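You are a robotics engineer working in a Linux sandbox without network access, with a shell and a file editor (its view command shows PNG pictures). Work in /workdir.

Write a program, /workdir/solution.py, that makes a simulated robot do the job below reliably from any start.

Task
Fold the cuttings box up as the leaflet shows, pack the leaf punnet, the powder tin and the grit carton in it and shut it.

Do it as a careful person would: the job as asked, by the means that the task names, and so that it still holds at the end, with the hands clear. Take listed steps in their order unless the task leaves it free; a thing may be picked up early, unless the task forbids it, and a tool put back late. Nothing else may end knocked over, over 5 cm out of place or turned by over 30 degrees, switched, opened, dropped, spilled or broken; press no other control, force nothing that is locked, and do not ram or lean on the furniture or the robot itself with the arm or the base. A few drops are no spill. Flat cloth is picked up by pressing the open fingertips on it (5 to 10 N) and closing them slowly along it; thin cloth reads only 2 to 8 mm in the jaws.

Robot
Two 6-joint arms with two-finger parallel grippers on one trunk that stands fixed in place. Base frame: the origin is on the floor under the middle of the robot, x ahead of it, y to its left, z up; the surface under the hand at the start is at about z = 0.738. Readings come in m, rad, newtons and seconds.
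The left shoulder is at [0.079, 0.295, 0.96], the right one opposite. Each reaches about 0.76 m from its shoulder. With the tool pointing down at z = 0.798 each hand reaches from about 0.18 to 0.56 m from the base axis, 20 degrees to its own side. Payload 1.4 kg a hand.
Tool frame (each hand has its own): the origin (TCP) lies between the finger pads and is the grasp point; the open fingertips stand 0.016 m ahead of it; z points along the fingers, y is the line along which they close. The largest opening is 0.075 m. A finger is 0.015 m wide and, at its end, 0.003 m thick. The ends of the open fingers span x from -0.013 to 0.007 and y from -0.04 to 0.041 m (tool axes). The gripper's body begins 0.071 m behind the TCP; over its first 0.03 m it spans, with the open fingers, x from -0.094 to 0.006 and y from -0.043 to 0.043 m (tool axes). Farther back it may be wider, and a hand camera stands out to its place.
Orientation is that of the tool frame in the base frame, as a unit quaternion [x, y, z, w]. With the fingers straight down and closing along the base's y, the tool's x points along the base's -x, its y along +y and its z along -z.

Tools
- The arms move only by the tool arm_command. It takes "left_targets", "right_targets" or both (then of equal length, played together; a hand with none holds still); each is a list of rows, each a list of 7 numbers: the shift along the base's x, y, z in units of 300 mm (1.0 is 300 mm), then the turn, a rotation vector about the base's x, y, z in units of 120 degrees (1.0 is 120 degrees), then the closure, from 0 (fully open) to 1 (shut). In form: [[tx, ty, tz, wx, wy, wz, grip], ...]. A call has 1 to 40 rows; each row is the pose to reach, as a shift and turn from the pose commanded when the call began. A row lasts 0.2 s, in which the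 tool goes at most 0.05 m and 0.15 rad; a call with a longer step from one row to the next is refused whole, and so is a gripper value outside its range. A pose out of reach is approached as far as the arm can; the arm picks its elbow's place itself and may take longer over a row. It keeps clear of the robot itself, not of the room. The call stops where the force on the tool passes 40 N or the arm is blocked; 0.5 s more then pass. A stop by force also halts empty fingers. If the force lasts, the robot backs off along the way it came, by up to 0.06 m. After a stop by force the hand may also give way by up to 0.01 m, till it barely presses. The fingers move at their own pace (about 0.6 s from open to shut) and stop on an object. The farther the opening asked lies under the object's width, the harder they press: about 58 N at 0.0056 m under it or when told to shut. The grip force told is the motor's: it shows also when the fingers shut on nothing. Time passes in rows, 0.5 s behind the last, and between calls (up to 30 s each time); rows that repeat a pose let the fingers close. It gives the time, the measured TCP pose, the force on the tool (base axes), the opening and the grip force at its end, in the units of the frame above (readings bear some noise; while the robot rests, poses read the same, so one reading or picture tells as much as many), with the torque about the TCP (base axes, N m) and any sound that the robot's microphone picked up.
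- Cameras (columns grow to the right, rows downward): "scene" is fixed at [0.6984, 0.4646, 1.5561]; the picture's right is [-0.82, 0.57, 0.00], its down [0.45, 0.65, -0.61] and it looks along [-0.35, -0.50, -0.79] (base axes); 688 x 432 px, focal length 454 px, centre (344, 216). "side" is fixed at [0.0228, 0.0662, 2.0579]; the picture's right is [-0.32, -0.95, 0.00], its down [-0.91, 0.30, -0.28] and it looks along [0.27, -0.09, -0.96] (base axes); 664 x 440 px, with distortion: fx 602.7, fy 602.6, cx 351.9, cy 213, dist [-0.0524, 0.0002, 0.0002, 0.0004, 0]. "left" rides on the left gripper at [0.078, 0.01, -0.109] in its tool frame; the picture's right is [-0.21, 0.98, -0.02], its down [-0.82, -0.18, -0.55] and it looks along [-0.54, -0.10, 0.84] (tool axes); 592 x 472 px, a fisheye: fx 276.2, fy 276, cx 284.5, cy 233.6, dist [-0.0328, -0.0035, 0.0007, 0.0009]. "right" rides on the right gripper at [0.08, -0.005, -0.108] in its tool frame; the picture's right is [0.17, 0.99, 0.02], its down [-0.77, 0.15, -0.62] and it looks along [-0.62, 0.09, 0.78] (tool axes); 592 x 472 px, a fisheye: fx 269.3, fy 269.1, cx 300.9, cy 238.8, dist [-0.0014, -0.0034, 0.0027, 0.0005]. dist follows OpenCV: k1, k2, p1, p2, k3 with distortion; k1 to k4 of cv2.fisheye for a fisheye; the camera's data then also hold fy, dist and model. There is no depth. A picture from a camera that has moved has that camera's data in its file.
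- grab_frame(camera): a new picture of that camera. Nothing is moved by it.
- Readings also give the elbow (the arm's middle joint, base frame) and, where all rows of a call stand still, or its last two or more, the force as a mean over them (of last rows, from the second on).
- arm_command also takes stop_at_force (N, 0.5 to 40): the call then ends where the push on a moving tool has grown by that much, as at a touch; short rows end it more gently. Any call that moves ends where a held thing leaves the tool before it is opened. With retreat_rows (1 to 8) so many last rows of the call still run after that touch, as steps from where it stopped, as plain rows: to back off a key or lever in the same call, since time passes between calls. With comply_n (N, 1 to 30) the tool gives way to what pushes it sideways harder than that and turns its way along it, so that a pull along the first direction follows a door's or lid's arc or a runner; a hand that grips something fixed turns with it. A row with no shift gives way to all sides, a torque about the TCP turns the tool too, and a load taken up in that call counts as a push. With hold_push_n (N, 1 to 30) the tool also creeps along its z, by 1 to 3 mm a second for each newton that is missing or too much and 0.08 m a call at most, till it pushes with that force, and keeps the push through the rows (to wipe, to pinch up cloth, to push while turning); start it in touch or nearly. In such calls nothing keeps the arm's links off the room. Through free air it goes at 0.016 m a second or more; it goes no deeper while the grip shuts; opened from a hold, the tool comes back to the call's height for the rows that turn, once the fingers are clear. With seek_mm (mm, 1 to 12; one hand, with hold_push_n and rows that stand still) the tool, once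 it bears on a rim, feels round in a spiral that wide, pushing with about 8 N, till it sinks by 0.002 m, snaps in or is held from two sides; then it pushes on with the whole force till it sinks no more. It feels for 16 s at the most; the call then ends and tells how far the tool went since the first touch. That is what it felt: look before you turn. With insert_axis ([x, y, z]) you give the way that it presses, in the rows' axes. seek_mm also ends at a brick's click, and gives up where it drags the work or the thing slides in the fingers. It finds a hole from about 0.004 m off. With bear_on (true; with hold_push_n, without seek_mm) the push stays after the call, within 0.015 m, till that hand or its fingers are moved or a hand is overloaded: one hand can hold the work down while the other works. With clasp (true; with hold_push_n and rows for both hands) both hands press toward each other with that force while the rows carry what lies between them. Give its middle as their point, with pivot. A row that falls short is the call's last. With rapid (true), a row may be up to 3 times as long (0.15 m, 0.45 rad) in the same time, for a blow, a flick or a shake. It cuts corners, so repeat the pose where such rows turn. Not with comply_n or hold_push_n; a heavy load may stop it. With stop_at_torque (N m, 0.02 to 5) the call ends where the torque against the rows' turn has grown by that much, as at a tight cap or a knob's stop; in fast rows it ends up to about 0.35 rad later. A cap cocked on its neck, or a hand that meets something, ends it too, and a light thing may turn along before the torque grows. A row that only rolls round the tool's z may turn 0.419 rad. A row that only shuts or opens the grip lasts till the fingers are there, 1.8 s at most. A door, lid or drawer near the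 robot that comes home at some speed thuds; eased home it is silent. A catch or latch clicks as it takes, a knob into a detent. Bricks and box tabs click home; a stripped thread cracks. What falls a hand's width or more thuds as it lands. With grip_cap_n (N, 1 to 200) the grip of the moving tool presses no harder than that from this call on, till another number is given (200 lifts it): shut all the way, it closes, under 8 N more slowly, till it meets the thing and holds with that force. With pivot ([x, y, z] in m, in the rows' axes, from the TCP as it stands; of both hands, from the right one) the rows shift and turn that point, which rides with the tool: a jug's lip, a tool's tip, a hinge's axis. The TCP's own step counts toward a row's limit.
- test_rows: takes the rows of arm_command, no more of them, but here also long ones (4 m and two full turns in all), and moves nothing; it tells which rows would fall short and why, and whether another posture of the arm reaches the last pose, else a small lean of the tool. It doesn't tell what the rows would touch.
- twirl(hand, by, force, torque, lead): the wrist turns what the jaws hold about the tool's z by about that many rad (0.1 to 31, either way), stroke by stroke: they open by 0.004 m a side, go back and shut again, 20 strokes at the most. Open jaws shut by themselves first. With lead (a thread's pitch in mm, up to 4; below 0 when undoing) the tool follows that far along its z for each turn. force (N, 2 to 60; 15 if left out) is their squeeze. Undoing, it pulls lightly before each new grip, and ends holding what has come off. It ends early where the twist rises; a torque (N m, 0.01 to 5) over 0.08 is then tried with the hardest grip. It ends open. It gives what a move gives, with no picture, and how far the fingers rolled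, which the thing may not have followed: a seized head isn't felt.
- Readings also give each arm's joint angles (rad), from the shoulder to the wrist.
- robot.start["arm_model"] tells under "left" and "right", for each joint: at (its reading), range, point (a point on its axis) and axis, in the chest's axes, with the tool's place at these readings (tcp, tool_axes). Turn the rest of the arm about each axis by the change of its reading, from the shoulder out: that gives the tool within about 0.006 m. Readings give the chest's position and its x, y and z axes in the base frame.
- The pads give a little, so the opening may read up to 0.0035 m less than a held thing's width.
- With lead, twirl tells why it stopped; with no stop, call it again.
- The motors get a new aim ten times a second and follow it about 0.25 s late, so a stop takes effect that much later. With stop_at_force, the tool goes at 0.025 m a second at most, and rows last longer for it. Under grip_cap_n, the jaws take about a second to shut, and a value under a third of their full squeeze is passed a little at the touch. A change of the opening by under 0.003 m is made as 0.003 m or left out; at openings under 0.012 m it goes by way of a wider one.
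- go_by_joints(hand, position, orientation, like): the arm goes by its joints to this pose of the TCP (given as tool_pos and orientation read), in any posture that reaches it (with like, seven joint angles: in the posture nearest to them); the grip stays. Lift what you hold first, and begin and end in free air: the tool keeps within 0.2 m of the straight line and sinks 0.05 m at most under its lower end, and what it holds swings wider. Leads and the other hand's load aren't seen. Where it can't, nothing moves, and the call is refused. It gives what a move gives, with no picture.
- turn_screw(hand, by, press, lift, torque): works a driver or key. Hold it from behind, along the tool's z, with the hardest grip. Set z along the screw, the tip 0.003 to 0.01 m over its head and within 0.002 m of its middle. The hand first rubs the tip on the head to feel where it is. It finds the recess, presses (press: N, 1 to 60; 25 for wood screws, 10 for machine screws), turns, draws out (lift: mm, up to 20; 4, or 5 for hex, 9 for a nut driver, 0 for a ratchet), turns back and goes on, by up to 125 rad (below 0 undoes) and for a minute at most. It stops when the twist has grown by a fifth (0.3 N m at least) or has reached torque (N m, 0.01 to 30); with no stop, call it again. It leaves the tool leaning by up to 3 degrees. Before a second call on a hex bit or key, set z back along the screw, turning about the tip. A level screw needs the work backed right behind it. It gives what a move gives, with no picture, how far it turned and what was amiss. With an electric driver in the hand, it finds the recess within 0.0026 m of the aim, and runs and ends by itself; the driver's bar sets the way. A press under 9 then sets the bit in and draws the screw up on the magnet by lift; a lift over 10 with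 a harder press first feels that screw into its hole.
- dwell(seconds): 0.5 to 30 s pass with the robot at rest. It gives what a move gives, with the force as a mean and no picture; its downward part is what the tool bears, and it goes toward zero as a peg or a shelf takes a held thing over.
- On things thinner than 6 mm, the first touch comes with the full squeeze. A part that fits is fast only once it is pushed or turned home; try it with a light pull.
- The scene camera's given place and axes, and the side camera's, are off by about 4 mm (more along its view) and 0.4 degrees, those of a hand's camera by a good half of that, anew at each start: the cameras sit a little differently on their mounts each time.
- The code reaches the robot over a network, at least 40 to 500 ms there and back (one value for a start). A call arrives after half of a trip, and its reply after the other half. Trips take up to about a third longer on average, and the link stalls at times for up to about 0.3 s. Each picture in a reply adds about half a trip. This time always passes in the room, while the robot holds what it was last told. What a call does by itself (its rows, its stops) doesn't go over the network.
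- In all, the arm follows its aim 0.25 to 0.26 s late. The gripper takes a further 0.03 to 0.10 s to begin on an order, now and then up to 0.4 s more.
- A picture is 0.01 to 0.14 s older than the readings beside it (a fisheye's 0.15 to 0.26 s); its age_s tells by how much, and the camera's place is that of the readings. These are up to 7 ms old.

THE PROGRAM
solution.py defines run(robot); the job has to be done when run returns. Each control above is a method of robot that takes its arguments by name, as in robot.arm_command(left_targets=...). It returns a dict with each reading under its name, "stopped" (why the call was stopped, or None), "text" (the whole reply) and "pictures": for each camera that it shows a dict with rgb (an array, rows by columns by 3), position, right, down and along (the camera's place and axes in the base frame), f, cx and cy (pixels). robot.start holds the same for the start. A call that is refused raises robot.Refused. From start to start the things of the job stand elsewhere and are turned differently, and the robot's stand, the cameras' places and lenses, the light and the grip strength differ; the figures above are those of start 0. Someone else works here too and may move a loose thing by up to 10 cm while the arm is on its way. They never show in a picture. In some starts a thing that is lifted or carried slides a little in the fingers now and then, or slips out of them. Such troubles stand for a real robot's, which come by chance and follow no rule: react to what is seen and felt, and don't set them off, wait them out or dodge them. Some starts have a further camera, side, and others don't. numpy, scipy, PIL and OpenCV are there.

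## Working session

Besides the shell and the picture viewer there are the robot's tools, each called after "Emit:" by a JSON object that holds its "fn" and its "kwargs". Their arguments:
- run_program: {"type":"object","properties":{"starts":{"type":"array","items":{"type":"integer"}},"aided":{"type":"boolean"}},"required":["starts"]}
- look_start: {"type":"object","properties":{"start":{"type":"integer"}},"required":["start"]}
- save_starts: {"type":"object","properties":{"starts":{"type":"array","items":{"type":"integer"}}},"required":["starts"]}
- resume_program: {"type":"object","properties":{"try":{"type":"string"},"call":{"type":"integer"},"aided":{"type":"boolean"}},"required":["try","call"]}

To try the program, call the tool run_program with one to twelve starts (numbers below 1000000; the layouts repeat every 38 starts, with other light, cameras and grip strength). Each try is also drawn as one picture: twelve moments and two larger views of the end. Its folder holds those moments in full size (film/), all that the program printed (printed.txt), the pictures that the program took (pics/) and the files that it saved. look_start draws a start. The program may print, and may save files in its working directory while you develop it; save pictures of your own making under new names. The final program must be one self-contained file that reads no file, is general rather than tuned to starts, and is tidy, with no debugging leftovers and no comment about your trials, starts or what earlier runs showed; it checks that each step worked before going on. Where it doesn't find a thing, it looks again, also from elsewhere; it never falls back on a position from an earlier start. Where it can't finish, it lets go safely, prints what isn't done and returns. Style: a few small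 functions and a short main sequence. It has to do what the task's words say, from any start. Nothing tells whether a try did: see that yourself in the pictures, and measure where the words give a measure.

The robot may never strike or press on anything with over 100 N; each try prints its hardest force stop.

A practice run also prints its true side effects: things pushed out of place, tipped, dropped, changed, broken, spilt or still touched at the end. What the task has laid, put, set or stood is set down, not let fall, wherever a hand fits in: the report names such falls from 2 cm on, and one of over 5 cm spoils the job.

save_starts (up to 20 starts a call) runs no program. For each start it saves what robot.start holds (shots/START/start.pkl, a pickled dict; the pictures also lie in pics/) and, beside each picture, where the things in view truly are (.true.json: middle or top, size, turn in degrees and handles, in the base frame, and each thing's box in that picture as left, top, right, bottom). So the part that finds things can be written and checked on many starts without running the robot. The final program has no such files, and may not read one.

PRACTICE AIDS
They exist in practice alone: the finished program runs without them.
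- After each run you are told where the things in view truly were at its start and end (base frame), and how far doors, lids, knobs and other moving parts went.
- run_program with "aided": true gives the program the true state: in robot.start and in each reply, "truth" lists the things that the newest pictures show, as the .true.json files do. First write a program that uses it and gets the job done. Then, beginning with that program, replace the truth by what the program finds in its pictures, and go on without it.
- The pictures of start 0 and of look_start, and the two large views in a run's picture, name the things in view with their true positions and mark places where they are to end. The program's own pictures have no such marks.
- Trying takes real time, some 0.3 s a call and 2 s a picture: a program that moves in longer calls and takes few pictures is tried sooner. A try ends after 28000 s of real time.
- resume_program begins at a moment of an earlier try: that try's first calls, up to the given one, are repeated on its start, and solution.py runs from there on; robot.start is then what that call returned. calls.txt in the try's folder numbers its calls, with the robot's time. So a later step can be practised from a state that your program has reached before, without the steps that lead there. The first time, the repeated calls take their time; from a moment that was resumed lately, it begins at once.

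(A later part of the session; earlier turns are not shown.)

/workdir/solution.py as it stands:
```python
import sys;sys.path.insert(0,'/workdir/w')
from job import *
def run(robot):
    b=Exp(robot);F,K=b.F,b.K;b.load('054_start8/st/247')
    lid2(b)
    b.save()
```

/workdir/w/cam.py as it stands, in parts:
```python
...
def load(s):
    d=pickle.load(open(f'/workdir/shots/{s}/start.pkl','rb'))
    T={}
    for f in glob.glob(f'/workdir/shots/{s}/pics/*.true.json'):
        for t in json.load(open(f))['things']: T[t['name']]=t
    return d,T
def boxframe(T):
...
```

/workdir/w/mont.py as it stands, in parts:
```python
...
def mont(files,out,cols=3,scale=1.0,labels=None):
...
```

```bash
cd /workdir; ./lg 037 170 | head -80; ./lg 042 170;  ./lg 046 170
```

```text
== runs/037_start23/log.txt
2 drag l want [-44 -52 3] off [ 6 -3 0] F [ 5 -1 6] w 0.0 
2 drag r want [-40 188 3] off [4 3 1] F [4 1 7] w 0.0 
10 box [-31. -1. 1.] -179.0 0 
MARK drag 10
12 shut l want [ 88 -20 2] off [ 2 -1 -3] F [ 6 1 26] w 53.9 
13 nip1 l want [ 76 -20 3] off [ 0 -1 -3] F [ 5 0 25] w 53.2 sideR=19
14 nip2 l want [ 76 -20 3] off [-21 2 -13] F [ 3 -1 22] w 0.0 sideR=4
15 free l want [ 76 -20 73] off [ 2 0 -1] F [-2 0 -1] w 64.4 sideR=6
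16 box [-1. -0. 1.] -179.0 0 
18 shut l want [-88 -20 2] off [ 4 2 -6] F [-4 0 24] w 53.9 
19 nip1 l want [-76 -20 3] off [ 7 0 -6] F [-6 1 23] w 52.8 sideL=18
20 nip2 l want [-76 -20 3] off [ 25 -2 -15] F [-4 1 22] w 3.5 sideL=5
21 free l want [-76 -20 73] off [0 0 0] F [ 8 -6 -1] w 64.0 sideL=6
22 box [ 1. -0. 1.] -180.0 0 
MARK nipped 22
25 hold r want [ 0 45 3] off [ 8 6 -6] F [ 0 1 26] w 0.0 
27 edge l want [-127 -40 2] off [-4 1 0] F [-4 1 0] w 49.3 sideL=8
28 up35 l want [-123 -40 19] off [0 1 0] F [-7 0 -2] w 49.3 sideL=28
29 up80 l want [-86 -40 41] off [-5 1 4] F [-7 0 -1] w 49.3 sideL=76
30 on125 l want [-60 -40 35] off [ 9 0 -3] F [-8 2 -1] w 49.3 sideL=134
32 over l want [-49 -40 25] off [6 0 0] F [-6 0 7] w 49.7 fearL=-21 sideL=144 bearL=-21
33 free l want [-94 -40 72] off [-2 1 2] F [ 1 0 -1] w 49.3 fearL=-8 sideL=85 bearL=-8
35 box [-0. -2. 1.] -179.0 0 
37 edge l want [125 -40 3] off [ 4 0 -2] F [ 3 -1 1] w 49.3 
38 up35 l want [121 -40 19] off [ 2 0 -1] F [ 8 0 -5] w 49.3 sideR=26
39 up80 l want [ 93 -40 40] off [7 0 0] F [ 6 -2 1] w 49.3 sideR=63
40 on125 l want [ 60 -40 35] off [-2 1 -1] F [6 0 5] w 49.3 sideR=124
42 over l want [ 49 -40 25] off [-1 1 0] F [ 7 -1 9] w 49.3 fearR=-16 sideR=142 bearR=-16
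43 free l want [ 94 -40 72] off [-1 3 3] F [ 1 -1 -1] w 49.3 fearR=-4 sideR=84 bearR=-4
45 box [-1. -0. 1.] -180.0 0 
MARK sides 45
48 hold r want [ 0 145 3] off [3 3 1] F [ 2 2 25] w 0.0 
50 pinch l want [ -84 -112 30] off [0 0 0] F [ 4 -2 0] w 18.2 fearL=-6
51 ear45 l want [-49 -99 30] off [-1 1 0] F [-4 2 1] w 2.4 fearL=44 sideL=90
52 ear90 l want [-36 -66 30] off [-1 0 0] F [0 0 1] w 2.4 fearL=89
53 ear l want [-54 -29 30] off [0 0 0] F [-1 0 1] w 2.4 fearL=143
54 free l want [-36 -69 70] off [-2 1 2] F [ 3 -1 -2] w 15.4 fearL=84 sideL=85
56 pinch l want [ 71 -111 30] off [ 2 -2 -2] F [ 5 -2 1] w 24.5 fearR=5
57 ear45 l want [ 49 -99 30] off [0 0 0] F [ 3 -2 1] w 2.1 fearR=45 sideR=90
58 ear90 l want [ 36 -66 30] off [ 0 1 -1] F [-3 1 -2] w 2.1 fearR=90
59 ear l want [ 54 -29 30] off [ 1 2 -2] F [-1 1 -1] w 2.1 lid=2 back=-3 fearR=143
60 free l want [ 36 -69 70] off [-1 1 1] F [-4 2 -2] w 16.1 lid=0 back=-0 fearR=84 sideR=84
65 box [ 1. -1. 1.] -179.0 0 
67 hold l want [ 0 -95 3] off [ 4 -3 -4] F [-1 0 26] w 0.0 
69 pinch r want [-84 112 30] off [2 0 1] F [5 5 0] w 24.5 
70 ear45 r want [-49 99 30] off [-1 -1 1] F [-9 -4 0] w 2.4 sideL=90 bearL=45
71 ear90 r want [-36 66 30] off [0 0 0] F [-5 -4 1] w 2.4 bearL=90
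72 ear r want [-54 29 30] off [-1 -2 0] F [-1 -1 0] w 2.4 bearL=144
73 free r want [-36 69 70] off [1 0 1] F [ 0 0 -1] w 15.4 sideL=86 bearL=84
75 pinch r want [ 71 111 30] off [2 1 0] F [4 1 1] w 20.6 bearR=6
76 ear45 r want [49 99 30] off [ 0 1 -1] F [4 4 2] w 2.4 sideR=89 bearR=45
77 ear90 r want [36 66 30] off [1 0 0] F [-2 -3 -1] w 2.4 bearR=89
78 ear r want [54 29 30] off [ 1 -1 -1] F [1 2 0] w 2.4 bearR=143
79 free r want [36 69 70] off [-2 0 1] F [-5 -3 -2] w 16.4 sideR=84 bearR=84
86 box [ 0. -0. 1.] -179.0 0 
MARK ears 86
== runs/037_start8/log.txt
2 drag r want [ -2 -101 3] off [ 3 -4 0] F [-1 2 4] w 0.0 
2 drag l want [-40 136 3] off [3 3 0] F [4 4 7] w 0.0 
10 box [ 8. -45. 1.] 2.0 0 
MARK drag 10
12 shut r want [ 88 -20 2] off [ 2 -1 -4] F [ 5 1 23] w 52.5 
13 nip1 r want [ 76 -20 3] off [ 0 -1 -4] F [ 5 0 24] w 51.8 sideL=18
14 nip2 r want [ 76 -20 3] off [ 0 -2 -5] F [ 4 1 24] w 47.0 sideL=28
15 free r want [ 76 -20 73] off [ 1 -1 0] F [-1 0 -2] w 64.1 sideL=8
16 box [-1. -0. 1.] 2.0 0 
18 shut r want [-88 -20 2] off [ 4 4 -8] F [-6 1 22] w 56.1 
19 nip1 r want [-76 -20 3] off [ 9 2 -8] F [-6 2 22] w 55.2 sideR=19
20 nip2 r want [-76 -20 3] off [11 2 -9] F [-5 1 22] w 54.5 sideR=29
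21 free r want [-76 -20 73] off [ 1 -2 -3] F [12 -7 0] w 63.6 sideR=12
22 box [-0. -0. 1.] 2.0 0 
MARK nipped 22
25 hold l want [ 0 45 3] off [ 9 6 -5] F [ 1 2 26] w 0.0 
27 edge r want [-127 -40 2] off [-4 1 0] F [-5 1 -1] w 48.7 sideR=14
28 up35 r want [-123 -40 19] off [1 1 0] F [-4 -1 -2] w 48.9 sideR=33
29 up80 r want [-86 -40 41] off [1 1 1] F [-6 0 -1] w 48.9 sideR=84
30 on125 r want [-60 -40 35] off [10 0 -4] F [-2 -1 1] w 48.9 sideR=134
32 over r want [-49 -40 25] off [6 0 0] F [-6 1 7] w 49.0 fearR=-21 sideR=144 bearR=-21
33 free r want [-94 -40 72] off [-1 0 2] F [1 0 0] w 48.6 fearR=-9 sideR=85 bearR=-9
== runs/042_start8/log.txt
100 edge r want [ 0 -173 4] off [ 3 1 -2] F [-4 -2 0] w 42.0 
101 under r want [ 0 -168 19] off [2 2 2] F [-1 -2 -1] w 42.1 front=5 top=3 inner=20
102 lift r want [ 0 -141 62] off [ 2 -1 1] F [ 0 -1 -1] w 42.1 front=23 top=9 inner=29
103 lift r want [ 0 -92 74] off [1 0 1] F [-1 -2 1] w 42.1 front=63 top=7 inner=26 fearL=85 fearR=85
104 lift r want [ 0 -60 72] off [1 0 0] F [ 1 -2 2] w 42.1 front=90 inner=22 fearL=91 sideL=83 fearR=91 sideR=83
105 bend125 r want [ 0 -56 71] off [ 1 3 -1] F [-1 -5 5] w 42.1 front=92 top=13 inner=30 fearL=106 fearR=106
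106 bend145 r want [ 0 -51 66] off [2 1 0] F [ 1 -4 7] w 42.0 top=22 inner=34 fearL=108 fearR=109
107 bend165 r want [ 0 -48 59] off [1 1 0] F [ 5 -6 9] w 41.9 top=44 fearL=106 fearR=107
108 bend185 r want [ 0 -47 51] off [ 0 -2 5] F [-3 2 10] w 41.9 top=53 fearL=102 fearR=102
111 box [ 1. -1. 1.] 2.0 0 fearR=101
MARK fbend 111
112 bend205 r want [ 0 -44 44] off [ 0 -6 9] F [ 1 1 12] w 41.7 front=91 top=59 sideL=84
113 bend225 r want [ 0 -48 37] off [ 0 -10 12] F [ 2 3 13] w 41.6 front=82 top=75 fearL=89 sideL=87 fearR=89 sideR=87
114 bend245 r want [ 0 -55 33] off [ 1 -4 16] F [ 1 6 13] w 41.4 top=76
117 box [ 1. -1. 1.] 2.0 0 
118 back r want [ 0 -50 115] off [-2 -1 3] F [ 0 0 -2] w 42.0 front=52 top=42 inner=17 fearL=84 sideL=84 fearR=84 sideR=86
121 box [ 1. -1. 1.] 2.0 0 
MARK flift 121
MARK front 121
== runs/046_start8/log.txt
123 fork r want [ 0 -100 36] off [2 1 1] F [4 0 2] w 50.0 front=62 top=43 fearR=85 sideR=85
124 fork r want [ 0 -79 33] off [1 1 1] F [-2 -1 0] w 50.1 front=76 top=49 inner=18 fearL=87 sideL=83 fearR=87
125 over r want [ 0 -38 56] off [2 1 1] F [ 5 -2 2] w 45.2 front=83 top=67 inner=26 fearL=95 fearR=91
126 over r want [ 0 -37 43] off [ 2 2 -2] F [ 1 -1 3] w 39.3 front=91 top=81 inner=32 fearL=94 sideL=88 fearR=94 sideR=88
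127 over r want [ 0 -37 30] off [ 2 3 -2] F [ 3 -3 4] w 36.4 top=97 inner=34 fearL=92 sideL=90 fearR=92 sideR=90
128 down r want [ 0 -42 16] off [1 3 1] F [ 3 -1 4] w 37.7 top=98 inner=48 fearL=91 fearR=91
131 box [ 1. -1. 1.] 2.0 0 
132 lock r want [ 0 -52 15] off [0 1 4] F [0 2 3] w 28.4 top=96 inner=61
133 lock r want [ 0 -61 15] off [1 1 7] F [-4 0 3] w 12.5 top=69 inner=111
134 lock r want [ 0 -61 17] off [ 0 -1 6] F [-2 0 2] w 8.7 top=68 inner=112 fearL=90
137 box [ 2. -1. 1.] 2.0 0 
138 more r want [ 0 -61 17] off [ 0 -1 6] F [-1 1 3] w 8.3 
 call 139 ['heard: click, click']
139 less r want [ 0 -61 17] off [ 0 -2 3] F [-3 3 10] w 9.2 front=90 top=80 inner=100
140 free r want [ 0 -80 80] off [-2 0 2] F [-5 2 -2] w 28.3 inner=99
147 box [ 2. -1. 1.] 2.0 0 
MARK front 147
```

View /workdir/start0/pics/000_scene.png

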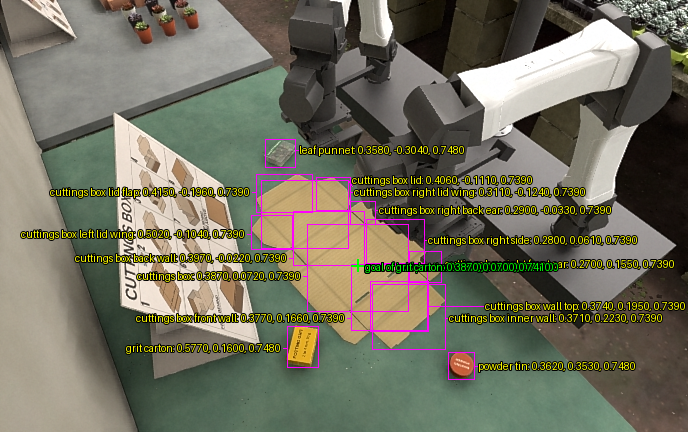

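```bash
cd /workdir; for n in 047 050 054 056; do ./lg $n 150 | grep -v "box \[" | head -36; done; ./lg 051 150 | head -8; cat runs/004_start0/solution.py; cat w/cal1.py; cat w/mont.py
```

```text
== runs/047_start8/log.txt
149 shut l want [ 82 200 2] off [ 1 1 -2] F [ 5 0 24] w 44.7 
150 nip14 l want [ 72 200 3] off [-1 1 -3] F [ 6 0 25] w 44.0 wingL=19
151 nip24 l want [ 72 200 3] off [-2 1 -4] F [ 6 1 25] w 42.1 wingL=29
152 free l want [ 72 200 73] off [0 0 0] F [-3 -3 -1] w 56.4 wingL=12
154 shut l want [-82 200 2] off [ 3 -2 -4] F [-8 -1 23] w 48.3 
155 nip14 l want [-72 200 3] off [ 7 -1 -4] F [-4 1 24] w 47.5 wingR=20
156 nip24 l want [-72 200 3] off [ 8 0 -5] F [-6 0 24] w 46.5 wingR=31
157 free l want [-72 200 73] off [0 1 0] F [9 3 1] w 55.9 wingR=13
159 shut l want [ 0 253 2] off [ 4 0 -2] F [ 3 5 25] w 48.0 
160 nip14 l want [ 0 243 3] off [ 3 -2 -2] F [ 1 6 26] w 47.0 flap=19
161 nip24 l want [ 0 243 3] off [ 3 -3 -3] F [ 0 4 25] w 45.1 flap=30
162 free l want [ 0 243 73] off [ 3 1 -1] F [-1 0 -2] w 56.1 flap=12
167 hold r want [ 0 145 3] off [ 7 -6 -9] F [ 0 2 24] w 0.0 
 call 168 ['the right forearm leant on something, up to 5 N']
169 edge l want [-115 205 0] off [-3 -1 1] F [5 1 0] w 47.3 
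170 up35 l want [-112 205 14] off [1 0 0] F [-6 0 -3] w 47.5 wingR=31
171 up80 l want [-81 205 33] off [0 0 1] F [4 1 0] w 47.5 wingR=82
172 over l want [-46 205 10] off [ 4 0 -3] F [-3 0 7] w 47.2 wingR=172
173 free l want [-91 205 59] off [2 1 1] F [ 2 0 -2] w 47.3 wingR=96
 call 176 ['the right forearm leant on something, up to 5 N']
177 edge l want [113 205 1] off [15 2 -1] F [ 5 3 10] w 47.5 
178 up35 l want [110 205 14] off [2 0 1] F [ 1 0 -5] w 47.5 wingL=30
179 up80 l want [ 87 205 32] off [16 1 -4] F [ 8 -2 1] w 47.6 wingL=49
180 over l want [ 46 205 10] off [ 1 0 -3] F [ 2 -1 4] w 47.2 wingL=172
181 free l want [ 91 205 59] off [2 1 0] F [-3 1 -1] w 47.2 wingL=95
186 edge l want [ 0 284 1] off [1 3 0] F [1 1 1] w 47.3 
187 up35 l want [ 0 281 14] off [ 1 -2 2] F [ 1 5 -4] w 47.5 flap=35
188 up80 l want [ 0 258 32] off [ 1 -1 2] F [-1 3 -7] w 47.5 flap=75
189 over l want [ 0 243 33] off [ 1 -4 1] F [2 3 1] w 47.5 flap=105
190 free l want [ 0 284 49] off [-1 -1 2] F [ 2 0 -1] w 47.2 flap=57
MARK wings 197
== runs/050_start8/log.txt
199 grip l want [ 66 434 7] off [ 4 2 -2] F [0 0 1] w 49.1 
200 over l want [-35 2 25] off [ 5 1 -8] F [7 8 1] w 49.1 
201 set l want [-35 2 10] off [ 2 -1 -2] F [-3 -1 1] w 49.1 
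 LEAN left [ 0.82 1.25 0.38 1.51 1.55 -0.75] [1. 1. 0.2]
202 left l want [-35 2 90] off [-1 0 4] F [-5 -4 -2] w 55.2 
leaf punnet (array([-30.40955723, -0.59726476, 13.5 ]), np.float64(-90.72122308870081), array([69., 49., 21.]))
 LEAN left [ 0.82 1.25 0.38 1.5 1.55 -0.75] [1. 1. 0.2]
 LEAN left [ 0.82 1.25 0.38 1.5 1.55 -0.75] [1. 1. 0.2]
207 grip l want [-139 359 7] off [ 4 1 -5] F [2 0 0] w 40.7 
208 over l want [32 25 25] off [ 4 0 -5] F [0 1 1] w 40.7 
209 set l want [32 25 10] off [ 4 0 -3] F [-2 -1 0] w 40.7 
210 left l want [32 25 90] off [ 0 -2 2] F [ 3 3 -1] w 46.8 
grit carton (array([34.01632879, 25.8471148 , 12.5 ]), np.float64(-179.7212230887008), array([63., 41., 19.]))
215 grip r want [ -14 -354 7] off [ 3 -1 -4] F [0 0 0] w 47.7 
216 over r want [ 32 -27 25] off [ 4 0 -4] F [-2 2 -1] w 47.7 
217 set r want [ 32 -27 10] off [ 4 -1 -4] F [ 2 -3 2] w 47.7 
218 left r want [ 32 -27 90] off [-1 2 3] F [-5 4 0] w 53.8 
powder tin (array([ 36.13193047, -24.11811541, 13.5 ]), np.float64(137.27877691129922), array([48., 48., 22.]))
MARK packed 224
226 clamp r want [ 0 -70 38] off [ 1 -2 -8] F [ 0 2 12] w 20.6 
228 touch l want [ 0 257 47] off [3 0 0] F [-1 1 -2] w 0.0 lid=4
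229 raise l want [ 0 174 161] off [ 0 -3 5] F [-2 0 -2] w 0.0 
230 raise l want [ 0 34 189] off [ 1 -3 0] F [ 3 1 -1] w 0.0 
231 raise l want [ 0 -35 148] off [ 1 -2 -3] F [-2 -1 0] w 0.0 lid=0
235 back l want [ 0 168 180] off [ 3 1 -2] F [-1 -1 0] w 0.0 
240 fork l want [ 0 83 35] off [-39 19 2] F [-1 9 2] w 56.4 lid=12 top=81 inner=98 wingR=97
241 fork l want [ 0 71 37] off [-5 -5 3] F [ 2 0 -2] w 56.3 lid=1
242 fork l want [ 0 70 38] off [ 0 -3 -2] F [-1 -1 -3] w 56.3 
 call 246 ['stopped in row 5 (right hand): the held thing left the tool; the commanded pose is now the measured one']
246 ready r want [ 0 -69 145] off [ 10 -8 -95] F [ 0 2 -3] w 20.0 wingR=87
250 tuck r want [ 0 -59 106] off [ 4 2 -6] F [ 3 -1 0] w 0.0 
250 tuck l want [ 0 70 38] off [ -2 -10 7] F [-1 0 -1] w 56.3 
251 tuck r want [ 0 -51 92] off [ 4 11 -1] F [1 0 3] w 0.0 
251 tuck l want [ 0 70 38] off [ 1 -19 14] F [-1 1 1] w 56.3 
252 tuck r want [ 0 -55 75] off [ 3 11 2] F [-4 1 -2] w 0.0 
== runs/054_start8/log.txt
233 clamp r want [-38 -66 32] off [ 2 0 -6] F [-2 1 5] w 9.0 
235 pinch l want [ 75 199 28] off [ 2 2 -3] F [1 1 0] w 2.7 wingL=91
236 raise l want [ 75 161 97] off [ 4 7 -3] F [-1 1 -4] w 2.8 lid=5 front=90
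237 raise l want [ 75 103 130] off [ 4 8 -1] F [ 1 3 -2] w 2.7 lid=4 bearR=87 bearL=87
241 ease l want [ 75 157 141] off [ 0 -1 3] F [-3 -2 0] w 19.7 lid=-1 front=90 back=19 bearR=84 bearL=84
243 round r want [ 0 -85 40] off [ 2 1 -1] F [2 0 2] w 0.3 
MARK round 243
244 under r want [ 0 -72 40] off [ 1 -2 -4] F [-1 -2 -1] w 0.1 lid=4 back=38 bearR=85 bearL=85
244 under l want [ 0 144 60] off [2 0 2] F [-2 2 -2] w 55.9 
245 raise r want [ 0 -72 40] off [ 2 -1 -2] F [ 1 -1 0] w 0.1 back=74 bearR=88 bearL=88
245 raise l want [ 0 90 81] off [ 2 -1 -1] F [ 0 1 -1] w 55.9 
246 raise r want [ 0 -72 40] off [ 2 0 -2] F [-2 -2 -1] w 0.1 lid=19 back=90 bearR=90 bearL=90
246 raise l want [ 0 52 91] off [-2 1 -2] F [0 4 0] w 55.9 
247 lid r want [ 0 -72 40] off [ 2 -1 -2] F [ 1 -1 0] w 0.1 lid=51
247 lid l want [ 0 35 78] off [-1 0 -2] F [1 2 2] w 55.9 
248 fork l want [ 0 72 37] off [-1 2 -2] F [4 3 2] w 55.9 lid=55
249 ready r want [ 0 -23 155] off [-2 1 2] F [-4 -1 -1] w 45.9 
MARK ready 252
253 tuck r want [ 0 -56 99] off [2 3 1] F [-1 -2 4] w 45.9 lid=62 flap=96 back=88
253 tuck l want [ 0 72 37] off [-1 -7 1] F [6 4 1] w 55.9 
254 tuck r want [ 0 -52 87] off [ 1 12 2] F [2 0 2] w 45.9 lid=46 flap=79 back=89
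254 tuck l want [ 0 72 37] off [ -2 -16 9] F [0 1 0] w 55.9 
258 tuck r want [ 0 -56 71] off [ 1 18 9] F [1 0 2] w 46.1 lid=48 back=88
258 tuck l want [ 0 72 37] off [ -2 -16 9] F [-1 1 0] w 55.9 
259 tuck r want [ 0 -58 58] off [-1 28 21] F [ 6 -1 3] w 46.2 lid=45 flap=82 back=86
259 tuck l want [ 0 72 37] off [ -1 -16 13] F [-1 1 0] w 55.9 
263 take r want [ 0 -17 72] off [-4 24 24] F [-1 2 10] w 64.4 flap=86 back=87
263 take l want [ 0 72 37] off [-4 -9 9] F [ 0 -1 1] w 55.9 
264 press r want [ 0 -19 55] off [-4 31 35] F [ 2 0 18] w 65.0 lid=58 back=78 bearR=89 bearL=89
264 press l want [ 0 72 37] off [ -3 -10 10] F [0 0 0] w 55.9 
268 free l want [ 0 100 110] off [-2 1 4] F [-1 -2 -3] w 61.7 
 call 271 ['stopped in row 5 (right hand): the held thing left the tool; the commanded pose is now the measured one']
271 free r want [ 0 -19 95] off [-5 35 8] F [0 0 1] w 62.9 lid=46 flap=79 back=83
== runs/056_start8/log.txt
248 fork l want [ 0 72 37] off [-1 2 -3] F [4 3 3] w 55.9 lid=55 front=90 top=80 flap=78 wingL=90 inner=99 wingR=96 back=90 fearL=90 sideL=89 fearR=90
249 ready r want [ 0 5 145] off [ 0 1 -1] F [ 5 -4 0] w 40.3 
MARK ready 252
253 cup r want [ 0 -19 112] off [-1 0 -2] F [ 0 -1 1] w 40.3 lid=64 flap=80
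253 cup l want [ 0 72 37] off [ 4 0 -5] F [0 0 0] w 55.9 
254 tuck r want [ 0 -11 100] off [ 0 -2 -7] F [-1 -2 1] w 40.5 lid=75 flap=94 back=86
254 tuck l want [ 0 72 37] off [ 3 -1 -3] F [0 1 1] w 55.9 
255 in r want [ 0 -16 91] off [ 1 -2 -10] F [-4 1 1] w 40.3 lid=78
255 in l want [ 0 72 37] off [ 3 -1 -3] F [0 1 1] w 55.9 
256 in r want [ 0 -20 79] off [ 2 3 -6] F [ 4 -4 2] w 40.3 lid=80
256 in l want [ 0 72 37] off [ 3 -2 -3] F [0 1 1] w 55.9 
260 take r want [ 0 -23 70] off [ 2 1 -9] F [ 2 -3 0] w 40.3 lid=87 flap=92 back=88
260 take l want [ 0 72 37] off [ 3 -2 -3] F [1 0 1] w 55.9 
261 press r want [ 0 -29 55] off [ 1 2 -7] F [ 2 -1 5] w 40.2 lid=92 flap=88 back=90
261 press l want [ 0 72 37] off [ 3 -4 0] F [-1 0 0] w 55.9 
265 free l want [ 0 120 110] off [-3 1 3] F [-6 1 -2] w 61.9 
268 free r want [ 0 -29 95] off [-2 0 3] F [ 4 -2 -1] w 46.3 back=88
== runs/051_start8/log.txt
226 hold r want [ 0 145 3] off [ 8 -5 -9] F [-3 3 22] w 0.0 
228 flap l want [ 0 226 25] off [ 0 -6 -2] F [2 2 3] w 46.8 flap=141
229 free l want [ 0 280 80] off [-1 0 1] F [ 4 -1 -1] w 46.8 flap=78
MARK flap 231
233 clamp r want [ 0 -70 36] off [ 4 -7 -13] F [-1 1 10] w 21.1 lid=-2 top=92 flap=76 inner=88
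 call 235 ['stopped in row 5 (right hand): the held thing left the tool; the commanded pose is now the measured one']
235 touch l want [ 0 244 32] off [ 5 11 -23] F [1 3 0] w 2.0 lid=-11 flap=51
import sys;sys.path.insert(0,'/workdir/w')
from lib import *
def run(robot):
    b=Bot(robot);rng=np.random.default_rng(1)
    c=np.array(things(robot.start['truth'])['cuttings box']['centre'])
    park={'left':pose([0.25,0.4,1.0],aim(0,0,20)),'right':pose([0.25,-0.4,1.0],aim(0,0,-20))}
    b.play({h:[park[h]] for h in HANDS},0.24,grip={'left':1,'right':1})
    for h,sg in(('left',1),('right',-1)):
        K=Kin(robot.start,h);k=0
        while k<22:
            T=pose([rng.uniform(.28,.48),rng.uniform(-.1,.15)*sg,c[2]+rng.uniform(.04,.12)],aim(rng.uniform(-180,180),rng.uniform(0,45),-sg*40+rng.uniform(-100,100)))
            q=K.ik(T,b.q(h))
            if np.abs(gap(K.fk(q),T)).max()>1e-3 or (q<K.range[:,0]+.1).any() or (q>K.range[:,1]-.1).any() or apply(T,[.1,0,-.1])[2]<c[2]+.09: continue
            b.play({h:[T]},0.24,hold=2);b.pic(h);k+=1
            b.say(h,(gap(T,read(b.r,h))*1000).round(1),(gap(K.fk(b.q(h)),read(b.r,h))*1000).round(1),b.r[h+'_contact_force'])
        b.play({h:[park[h]]},0.24)
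    b.save()
from lib import *
from cam import load,boxframe
import sys
np.set_printoptions(suppress=True,linewidth=200)
from mont import mont
out={}
for s in(0,8,23):
    L=pickle.load(open(f'/workdir/runs/004_start{s}/log.pkl','rb'));d,T=load(s);c,R=boxframe(T);B=pose(c,R)
    ims=[]
    for e in L['log']:
        h=e['cam'];K=Kin(L['start'],h);C0=campose(e['pic']);Tr=read(e['r'],h);q=np.array(e['r'][h+'_joint angles'])[J]
        dbg={};C,n,sd=fit_flat(e['pic'],inv(B)@C0,dbg=dbg)
        Tt=B@C@inv(C0)@Tr
        dq=K.ik(Tt,q)-K.ik(Tr,q)
        if n>90:
            out.setdefault((s,h),[]).append((q,Tr,Tt,n,dbg))
            if s==0: print(s,h,n,round(sd,2),(gap(Tr,Tt)*[1e3,1e3,1e3,57.3,57.3,57.3]).round(1),np.degrees(dq).round(1),q.round(1))
        if dbg:
            im=e['pic']['rgb'][...,::-1].copy()
            for u,o,r in zip(dbg['uv'],dbg['ok'],dbg['res']): cv2.circle(im,tuple(int(x) for x in u),1,(0,255,0) if o and abs(r)<1.5 else (0,0,255),-1)
            ims.append(im)
    if s==0: mont(ims[::5][:8],'a.png',4,0.7)
pickle.dump(out,open('cal1.pkl','wb'))
import sys,cv2,numpy as np
def mont(files,out,cols=3,scale=1.0,labels=None):
    ims=[cv2.imread(f) if isinstance(f,str) else f for f in files]
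    ims=[cv2.resize(i,None,fx=scale,fy=scale,interpolation=cv2.INTER_AREA if scale<1 else cv2.INTER_CUBIC) for i in ims]
    h=max(i.shape[0] for i in ims);w=max(i.shape[1] for i in ims)
    rows=(len(ims)+cols-1)//cols
    M=np.zeros((rows*h,cols*w,3),np.uint8)
    for k,i in enumerate(ims):
        r,c=divmod(k,cols);M[r*h:r*h+i.shape[0],c*w:c*w+i.shape[1]]=i
        if labels: cv2.putText(M,str(labels[k]),(c*w+4,r*h+18),0,0.6,(0,255,255),2)
    cv2.imwrite(out,M)
if __name__=='__main__':
    mont(sys.argv[4:],sys.argv[1],int(sys.argv[2]),float(sys.argv[3]),[f.split('/')[-1] for f in sys.argv[4:]])
```

```bash
cd /workdir; python w/mont.py w/a.png 5 0.55 $(for s in $(seq 0 19); do echo shots/$s/pics/000_scene.png; done); ls shots/1/pics; python - <<'E'
import sys;sys.path.insert(0,'w')
from cam import *
for s in range(38):
    d,T=load(s); c,R=boxframe(T)
    print(s,'side' in d['pictures'],np.round(d['pictures']['scene']['position'],2),c.round(3),round(np.degrees(np.arctan2(R[1,0],R[0,0]))),*[np.round(T[n]['centre'][:2],2) if n in T else None for n in('leaf punnet','powder tin','grit carton')])
E
```

```text
000_left.json
000_left.png
000_left.true.json
000_right.json
000_right.png
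000_right.true.json
000_scene.json
000_scene.png
000_scene.true.json
000_side.json
000_side.png
000_side.true.json
0 True [0.7  0.46 1.56] [0.387 0.072 0.739] -174 [ 0.36 -0.3 ] [0.36 0.35] [0.58 0.16]
1 True [0.47 0.89 1.88] [0.394 0.023 0.733] -130 [ 0.39 -0.4 ] [0.37 0.26] [0.55 0.26]
2 True [0.2  0.48 1.7 ] [ 0.414 -0.091  0.732] -57 [0.47 0.24] [0.38 0.26] [ 0.42 -0.52]
3 True [ 0.09 -0.88  1.6 ] [0.425 0.027 0.732] 157 [0.41 0.36] [ 0.55 -0.21] [0.52 0.32]
4 True [0.77 0.7  1.87] [0.369 0.09  0.74 ] 178 [0.37 0.35] [ 0.33 -0.25] [0.56 0.34]
5 True [-0.57 -1.09  1.98] [ 0.537 -0.178  0.742] -14 [0.36 0.31] [0.33 0.05] [ 0.34 -0.54]
6 True [ 0.29 -0.75  1.4 ] [0.446 0.064 0.742] -160 [ 0.48 -0.36] [0.25 0.11] [0.37 0.35]
7 True [ 0.29 -0.72  1.47] [0.383 0.15  0.747] 169 [ 0.35 -0.32] [0.57 0.22] [0.46 0.42]
8 True [ 0.28 -0.72  1.49] [0.362 0.004 0.738] 9 [0.3  0.39] [ 0.4 -0.4] [0.51 0.32]
9 True [0.13 0.74 1.56] [0.539 0.112 0.744] 147 [0.34 0.46] [0.33 0.27] [ 0.48 -0.31]
10 True [ 0.72 -0.49  1.66] [ 0.455 -0.203  0.743] 10 [ 0.26 -0.41] [0.3  0.17] [0.36 0.28]
11 True [0.05 0.47 1.64] [ 0.497 -0.12   0.736] 163 [0.36 0.04] [0.46 0.13] [0.6  0.18]
12 True [ 0.04 -1.06  1.52] [ 0.449 -0.017  0.749] 148 [ 0.53 -0.38] [0.62 0.25] [0.41 0.26]
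13 True [0.08 0.66 1.45] [ 0.338 -0.03   0.74 ] -21 [0.4  0.37] [ 0.43 -0.35] [0.3  0.32]
14 True [ 0.17 -0.86  1.38] [ 0.362 -0.158  0.75 ] 14 [ 0.4  -0.48] [0.41 0.28] [0.32 0.22]
15 True [-0.07 -1.02  1.58] [0.361 0.087 0.743] -138 [0.5  0.34] [0.24 0.31] [ 0.26 -0.32]
16 True [ 0.38 -0.71  1.38] [0.516 0.021 0.742] 3 [0.3 0.1] [0.34 0.35] [ 0.55 -0.25]
17 True [-0.02 -0.71  1.49] [ 0.337 -0.099  0.733] -164 [ 0.29 -0.46] [0.5  0.05] [0.34 0.19]
18 True [0.16 0.87 1.38] [0.481 0.057 0.747] -5 [0.35 0.43] [0.27 0.35] [ 0.37 -0.22]
19 True [ 0.15 -0.73  1.37] [ 0.524 -0.127  0.743] 13 [0.34 0.21] [ 0.44 -0.35] [0.53 0.32]
20 True [-0.06 -0.36  1.7 ] [ 0.437 -0.011  0.75 ] -21 [ 0.42 -0.29] [0.39 0.41] [0.6  0.29]
21 True [0.27 0.68 1.5 ] [0.402 0.113 0.732] 7 [ 0.27 -0.07] [0.23 0.28] [ 0.29 -0.22]
22 True [-0.11 -1.05  1.5 ] [ 0.454 -0.093  0.75 ] -175 [0.39 0.23] [0.3  0.11] [ 0.3 -0.4]
23 True [ 0.07 -0.77  1.41] [0.337 0.042 0.733] -179 [0.28 0.3 ] [0.38 0.26] [ 0.37 -0.41]
24 True [ 0.71 -0.43  1.65] [0.343 0.126 0.75 ] -159 [ 0.35 -0.33] [0.54 0.18] [0.33 0.38]
25 True [ 0.58 -0.61  1.52] [0.385 0.037 0.735] -148 [0.57 0.34] [ 0.52 -0.33] [0.39 0.3 ]
26 True [ 0.4  -0.95  1.39] [ 0.518 -0.207  0.739] 5 [ 0.46 -0.49] [0.61 0.25] [0.5  0.27]
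27 True [-0.08  0.32  1.55] [ 0.321 -0.008  0.733] -163 [ 0.34 -0.35] [0.4  0.24] [0.3  0.21]
28 True [-0.25  1.69  2.16] [0.471 0.107 0.737] 167 [0.38 0.3 ] [0.55 0.45] [ 0.46 -0.23]
29 True [ 0.19 -0.85  1.37] [0.404 0.09  0.732] 118 [0.31 0.23] [0.44 0.28] [ 0.4  -0.41]
30 True [ 0.72 -0.67  1.54] [ 0.472 -0.025  0.736] 105 [ 0.27 -0.47] [0.41 0.31] [0.32 0.23]
31 True [-0.    0.74  1.39] [0.483 0.041 0.747] 7 [0.47 0.4 ] [ 0.53 -0.42] [0.33 0.4 ]
32 True [ 0.05 -0.73  1.48] [0.285 0.034 0.739] 148 [ 0.25 -0.39] [0.54 0.27] [0.5  0.09]
33 True [-0.19 -1.35  1.96] [ 0.477 -0.219  0.748] -31 [0.48 0.18] [ 0.32 -0.5 ] [0.37 0.32]
34 True [-0.06 -0.84  1.77] [0.487 0.015 0.734] 173 [ 0.45 -0.42] [0.55 0.3 ] [0.48 0.4 ]
35 True [0.72 0.36 1.65] [ 0.521 -0.132  0.74 ] 30 [ 0.52 -0.41] [0.3  0.06] [0.36 0.26]
36 True [ 0.16 -0.62  1.39] [ 0.45  -0.024  0.751] 43 [0.43 0.35] [ 0.31 -0.27] [0.36 0.25]
37 True [0.69 0.5  1.57] [ 0.396 -0.005  0.744] 141 [0.26 0.27] [ 0.41 -0.41] [0.45 0.33]
```

View /workdir/w/a.png

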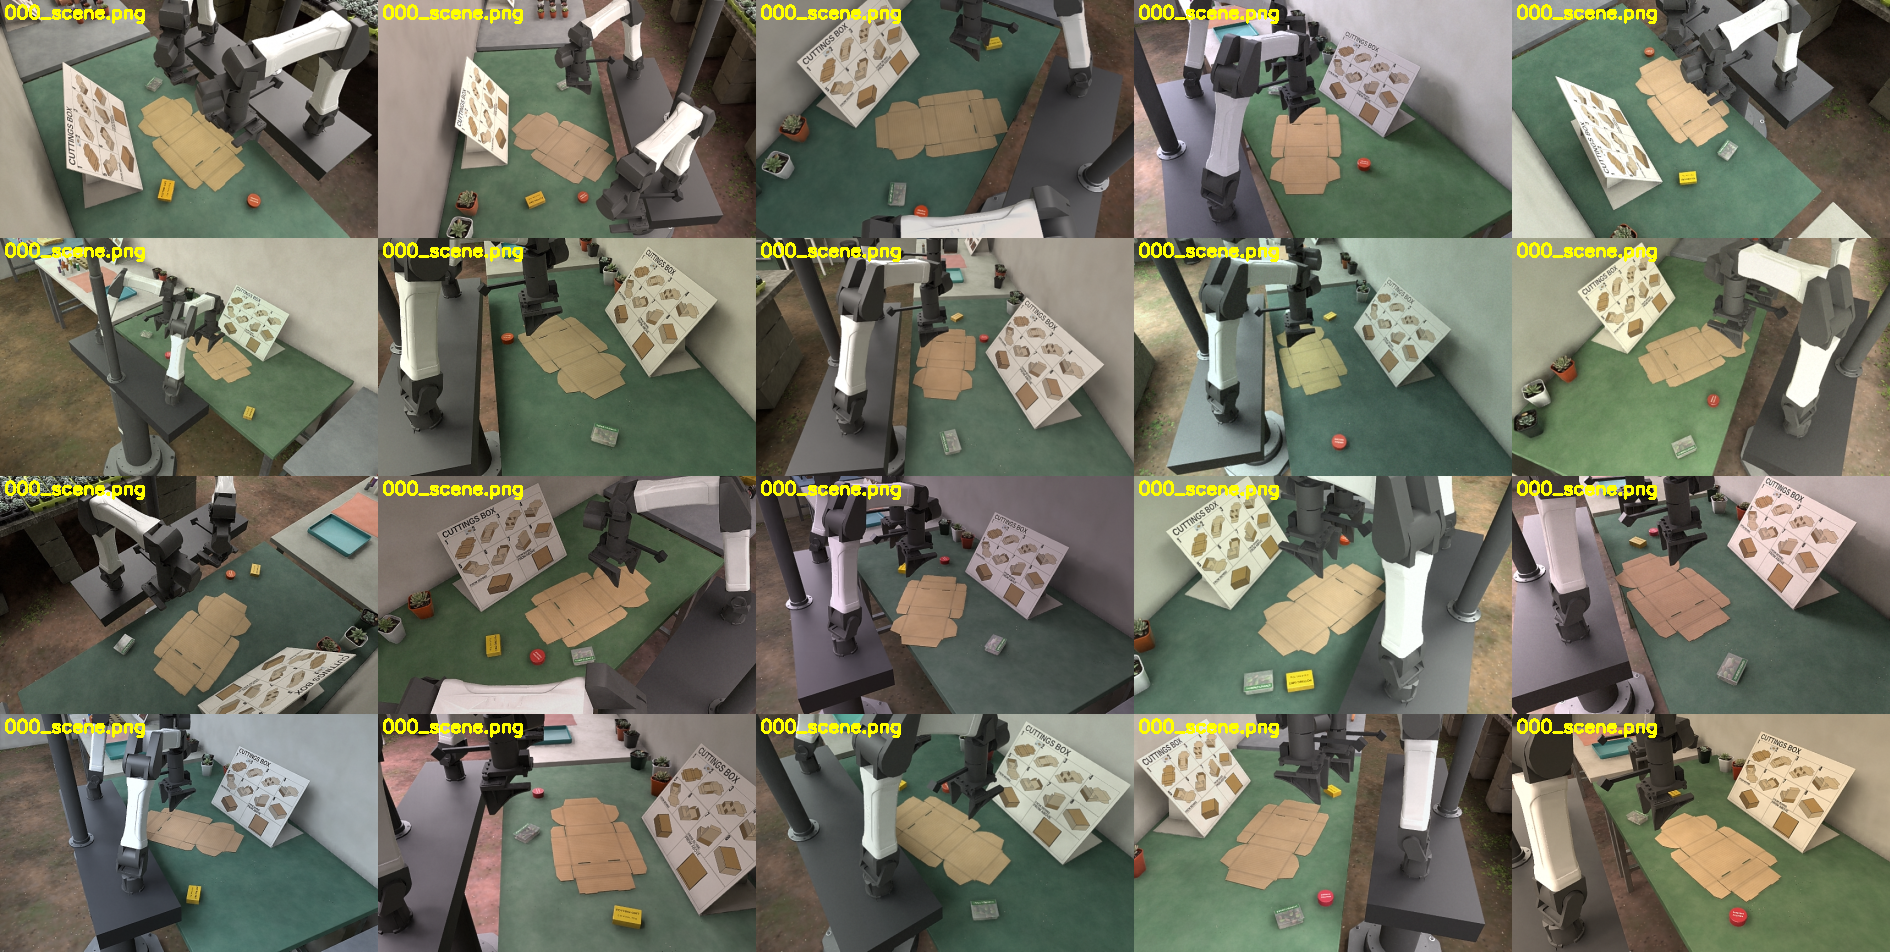

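```bash
cd /workdir; python - <<'E'
import sys,pickle;sys.path.insert(0,'w')
from mont import mont
ims=[f'shots/{s}/pics/000_{h}.png' for s in(0,5,13,30) for h in('left','right')]
for r in('037_start8','046_start8','050_start8','056_start8'):
    L=pickle.load(open(f'runs/{r}/log.pkl','rb'))['log'];L=[e for e in L if e['cam']!='scene']
    print(r,[(e['n'],e['cam'][0]) for e in L])
    if r[:3]=='050': L=[e for e in L if e['n']<=224]
    ims+=[e['pic']['rgb'][...,::-1].copy() for e in L[-2:]]
mont(ims,'w/a.png',4,0.75)
E
```

```text
037_start8 [(8, 'r'), (9, 'l'), (16, 'r'), (22, 'r'), (35, 'r'), (45, 'r'), (64, 'r'), (65, 'l'), (85, 'r'), (86, 'l')]
046_start8 [(130, 'r'), (131, 'l'), (136, 'r'), (137, 'l'), (146, 'r'), (147, 'l')]
050_start8 [(203, 'l'), (211, 'l'), (219, 'r'), (223, 'r'), (224, 'l'), (233, 'r'), (234, 'l'), (237, 'r'), (238, 'l'), (244, 'r'), (245, 'l'), (248, 'r'), (249, 'l'), (255, 'r'), (256, 'l'), (261, 'r'), (262, 'l'), (269, 'r'), (270, 'l')]
056_start8 [(251, 'r'), (252, 'l'), (258, 'r'), (259, 'l'), (263, 'r'), (264, 'l'), (272, 'r'), (273, 'l')]
```

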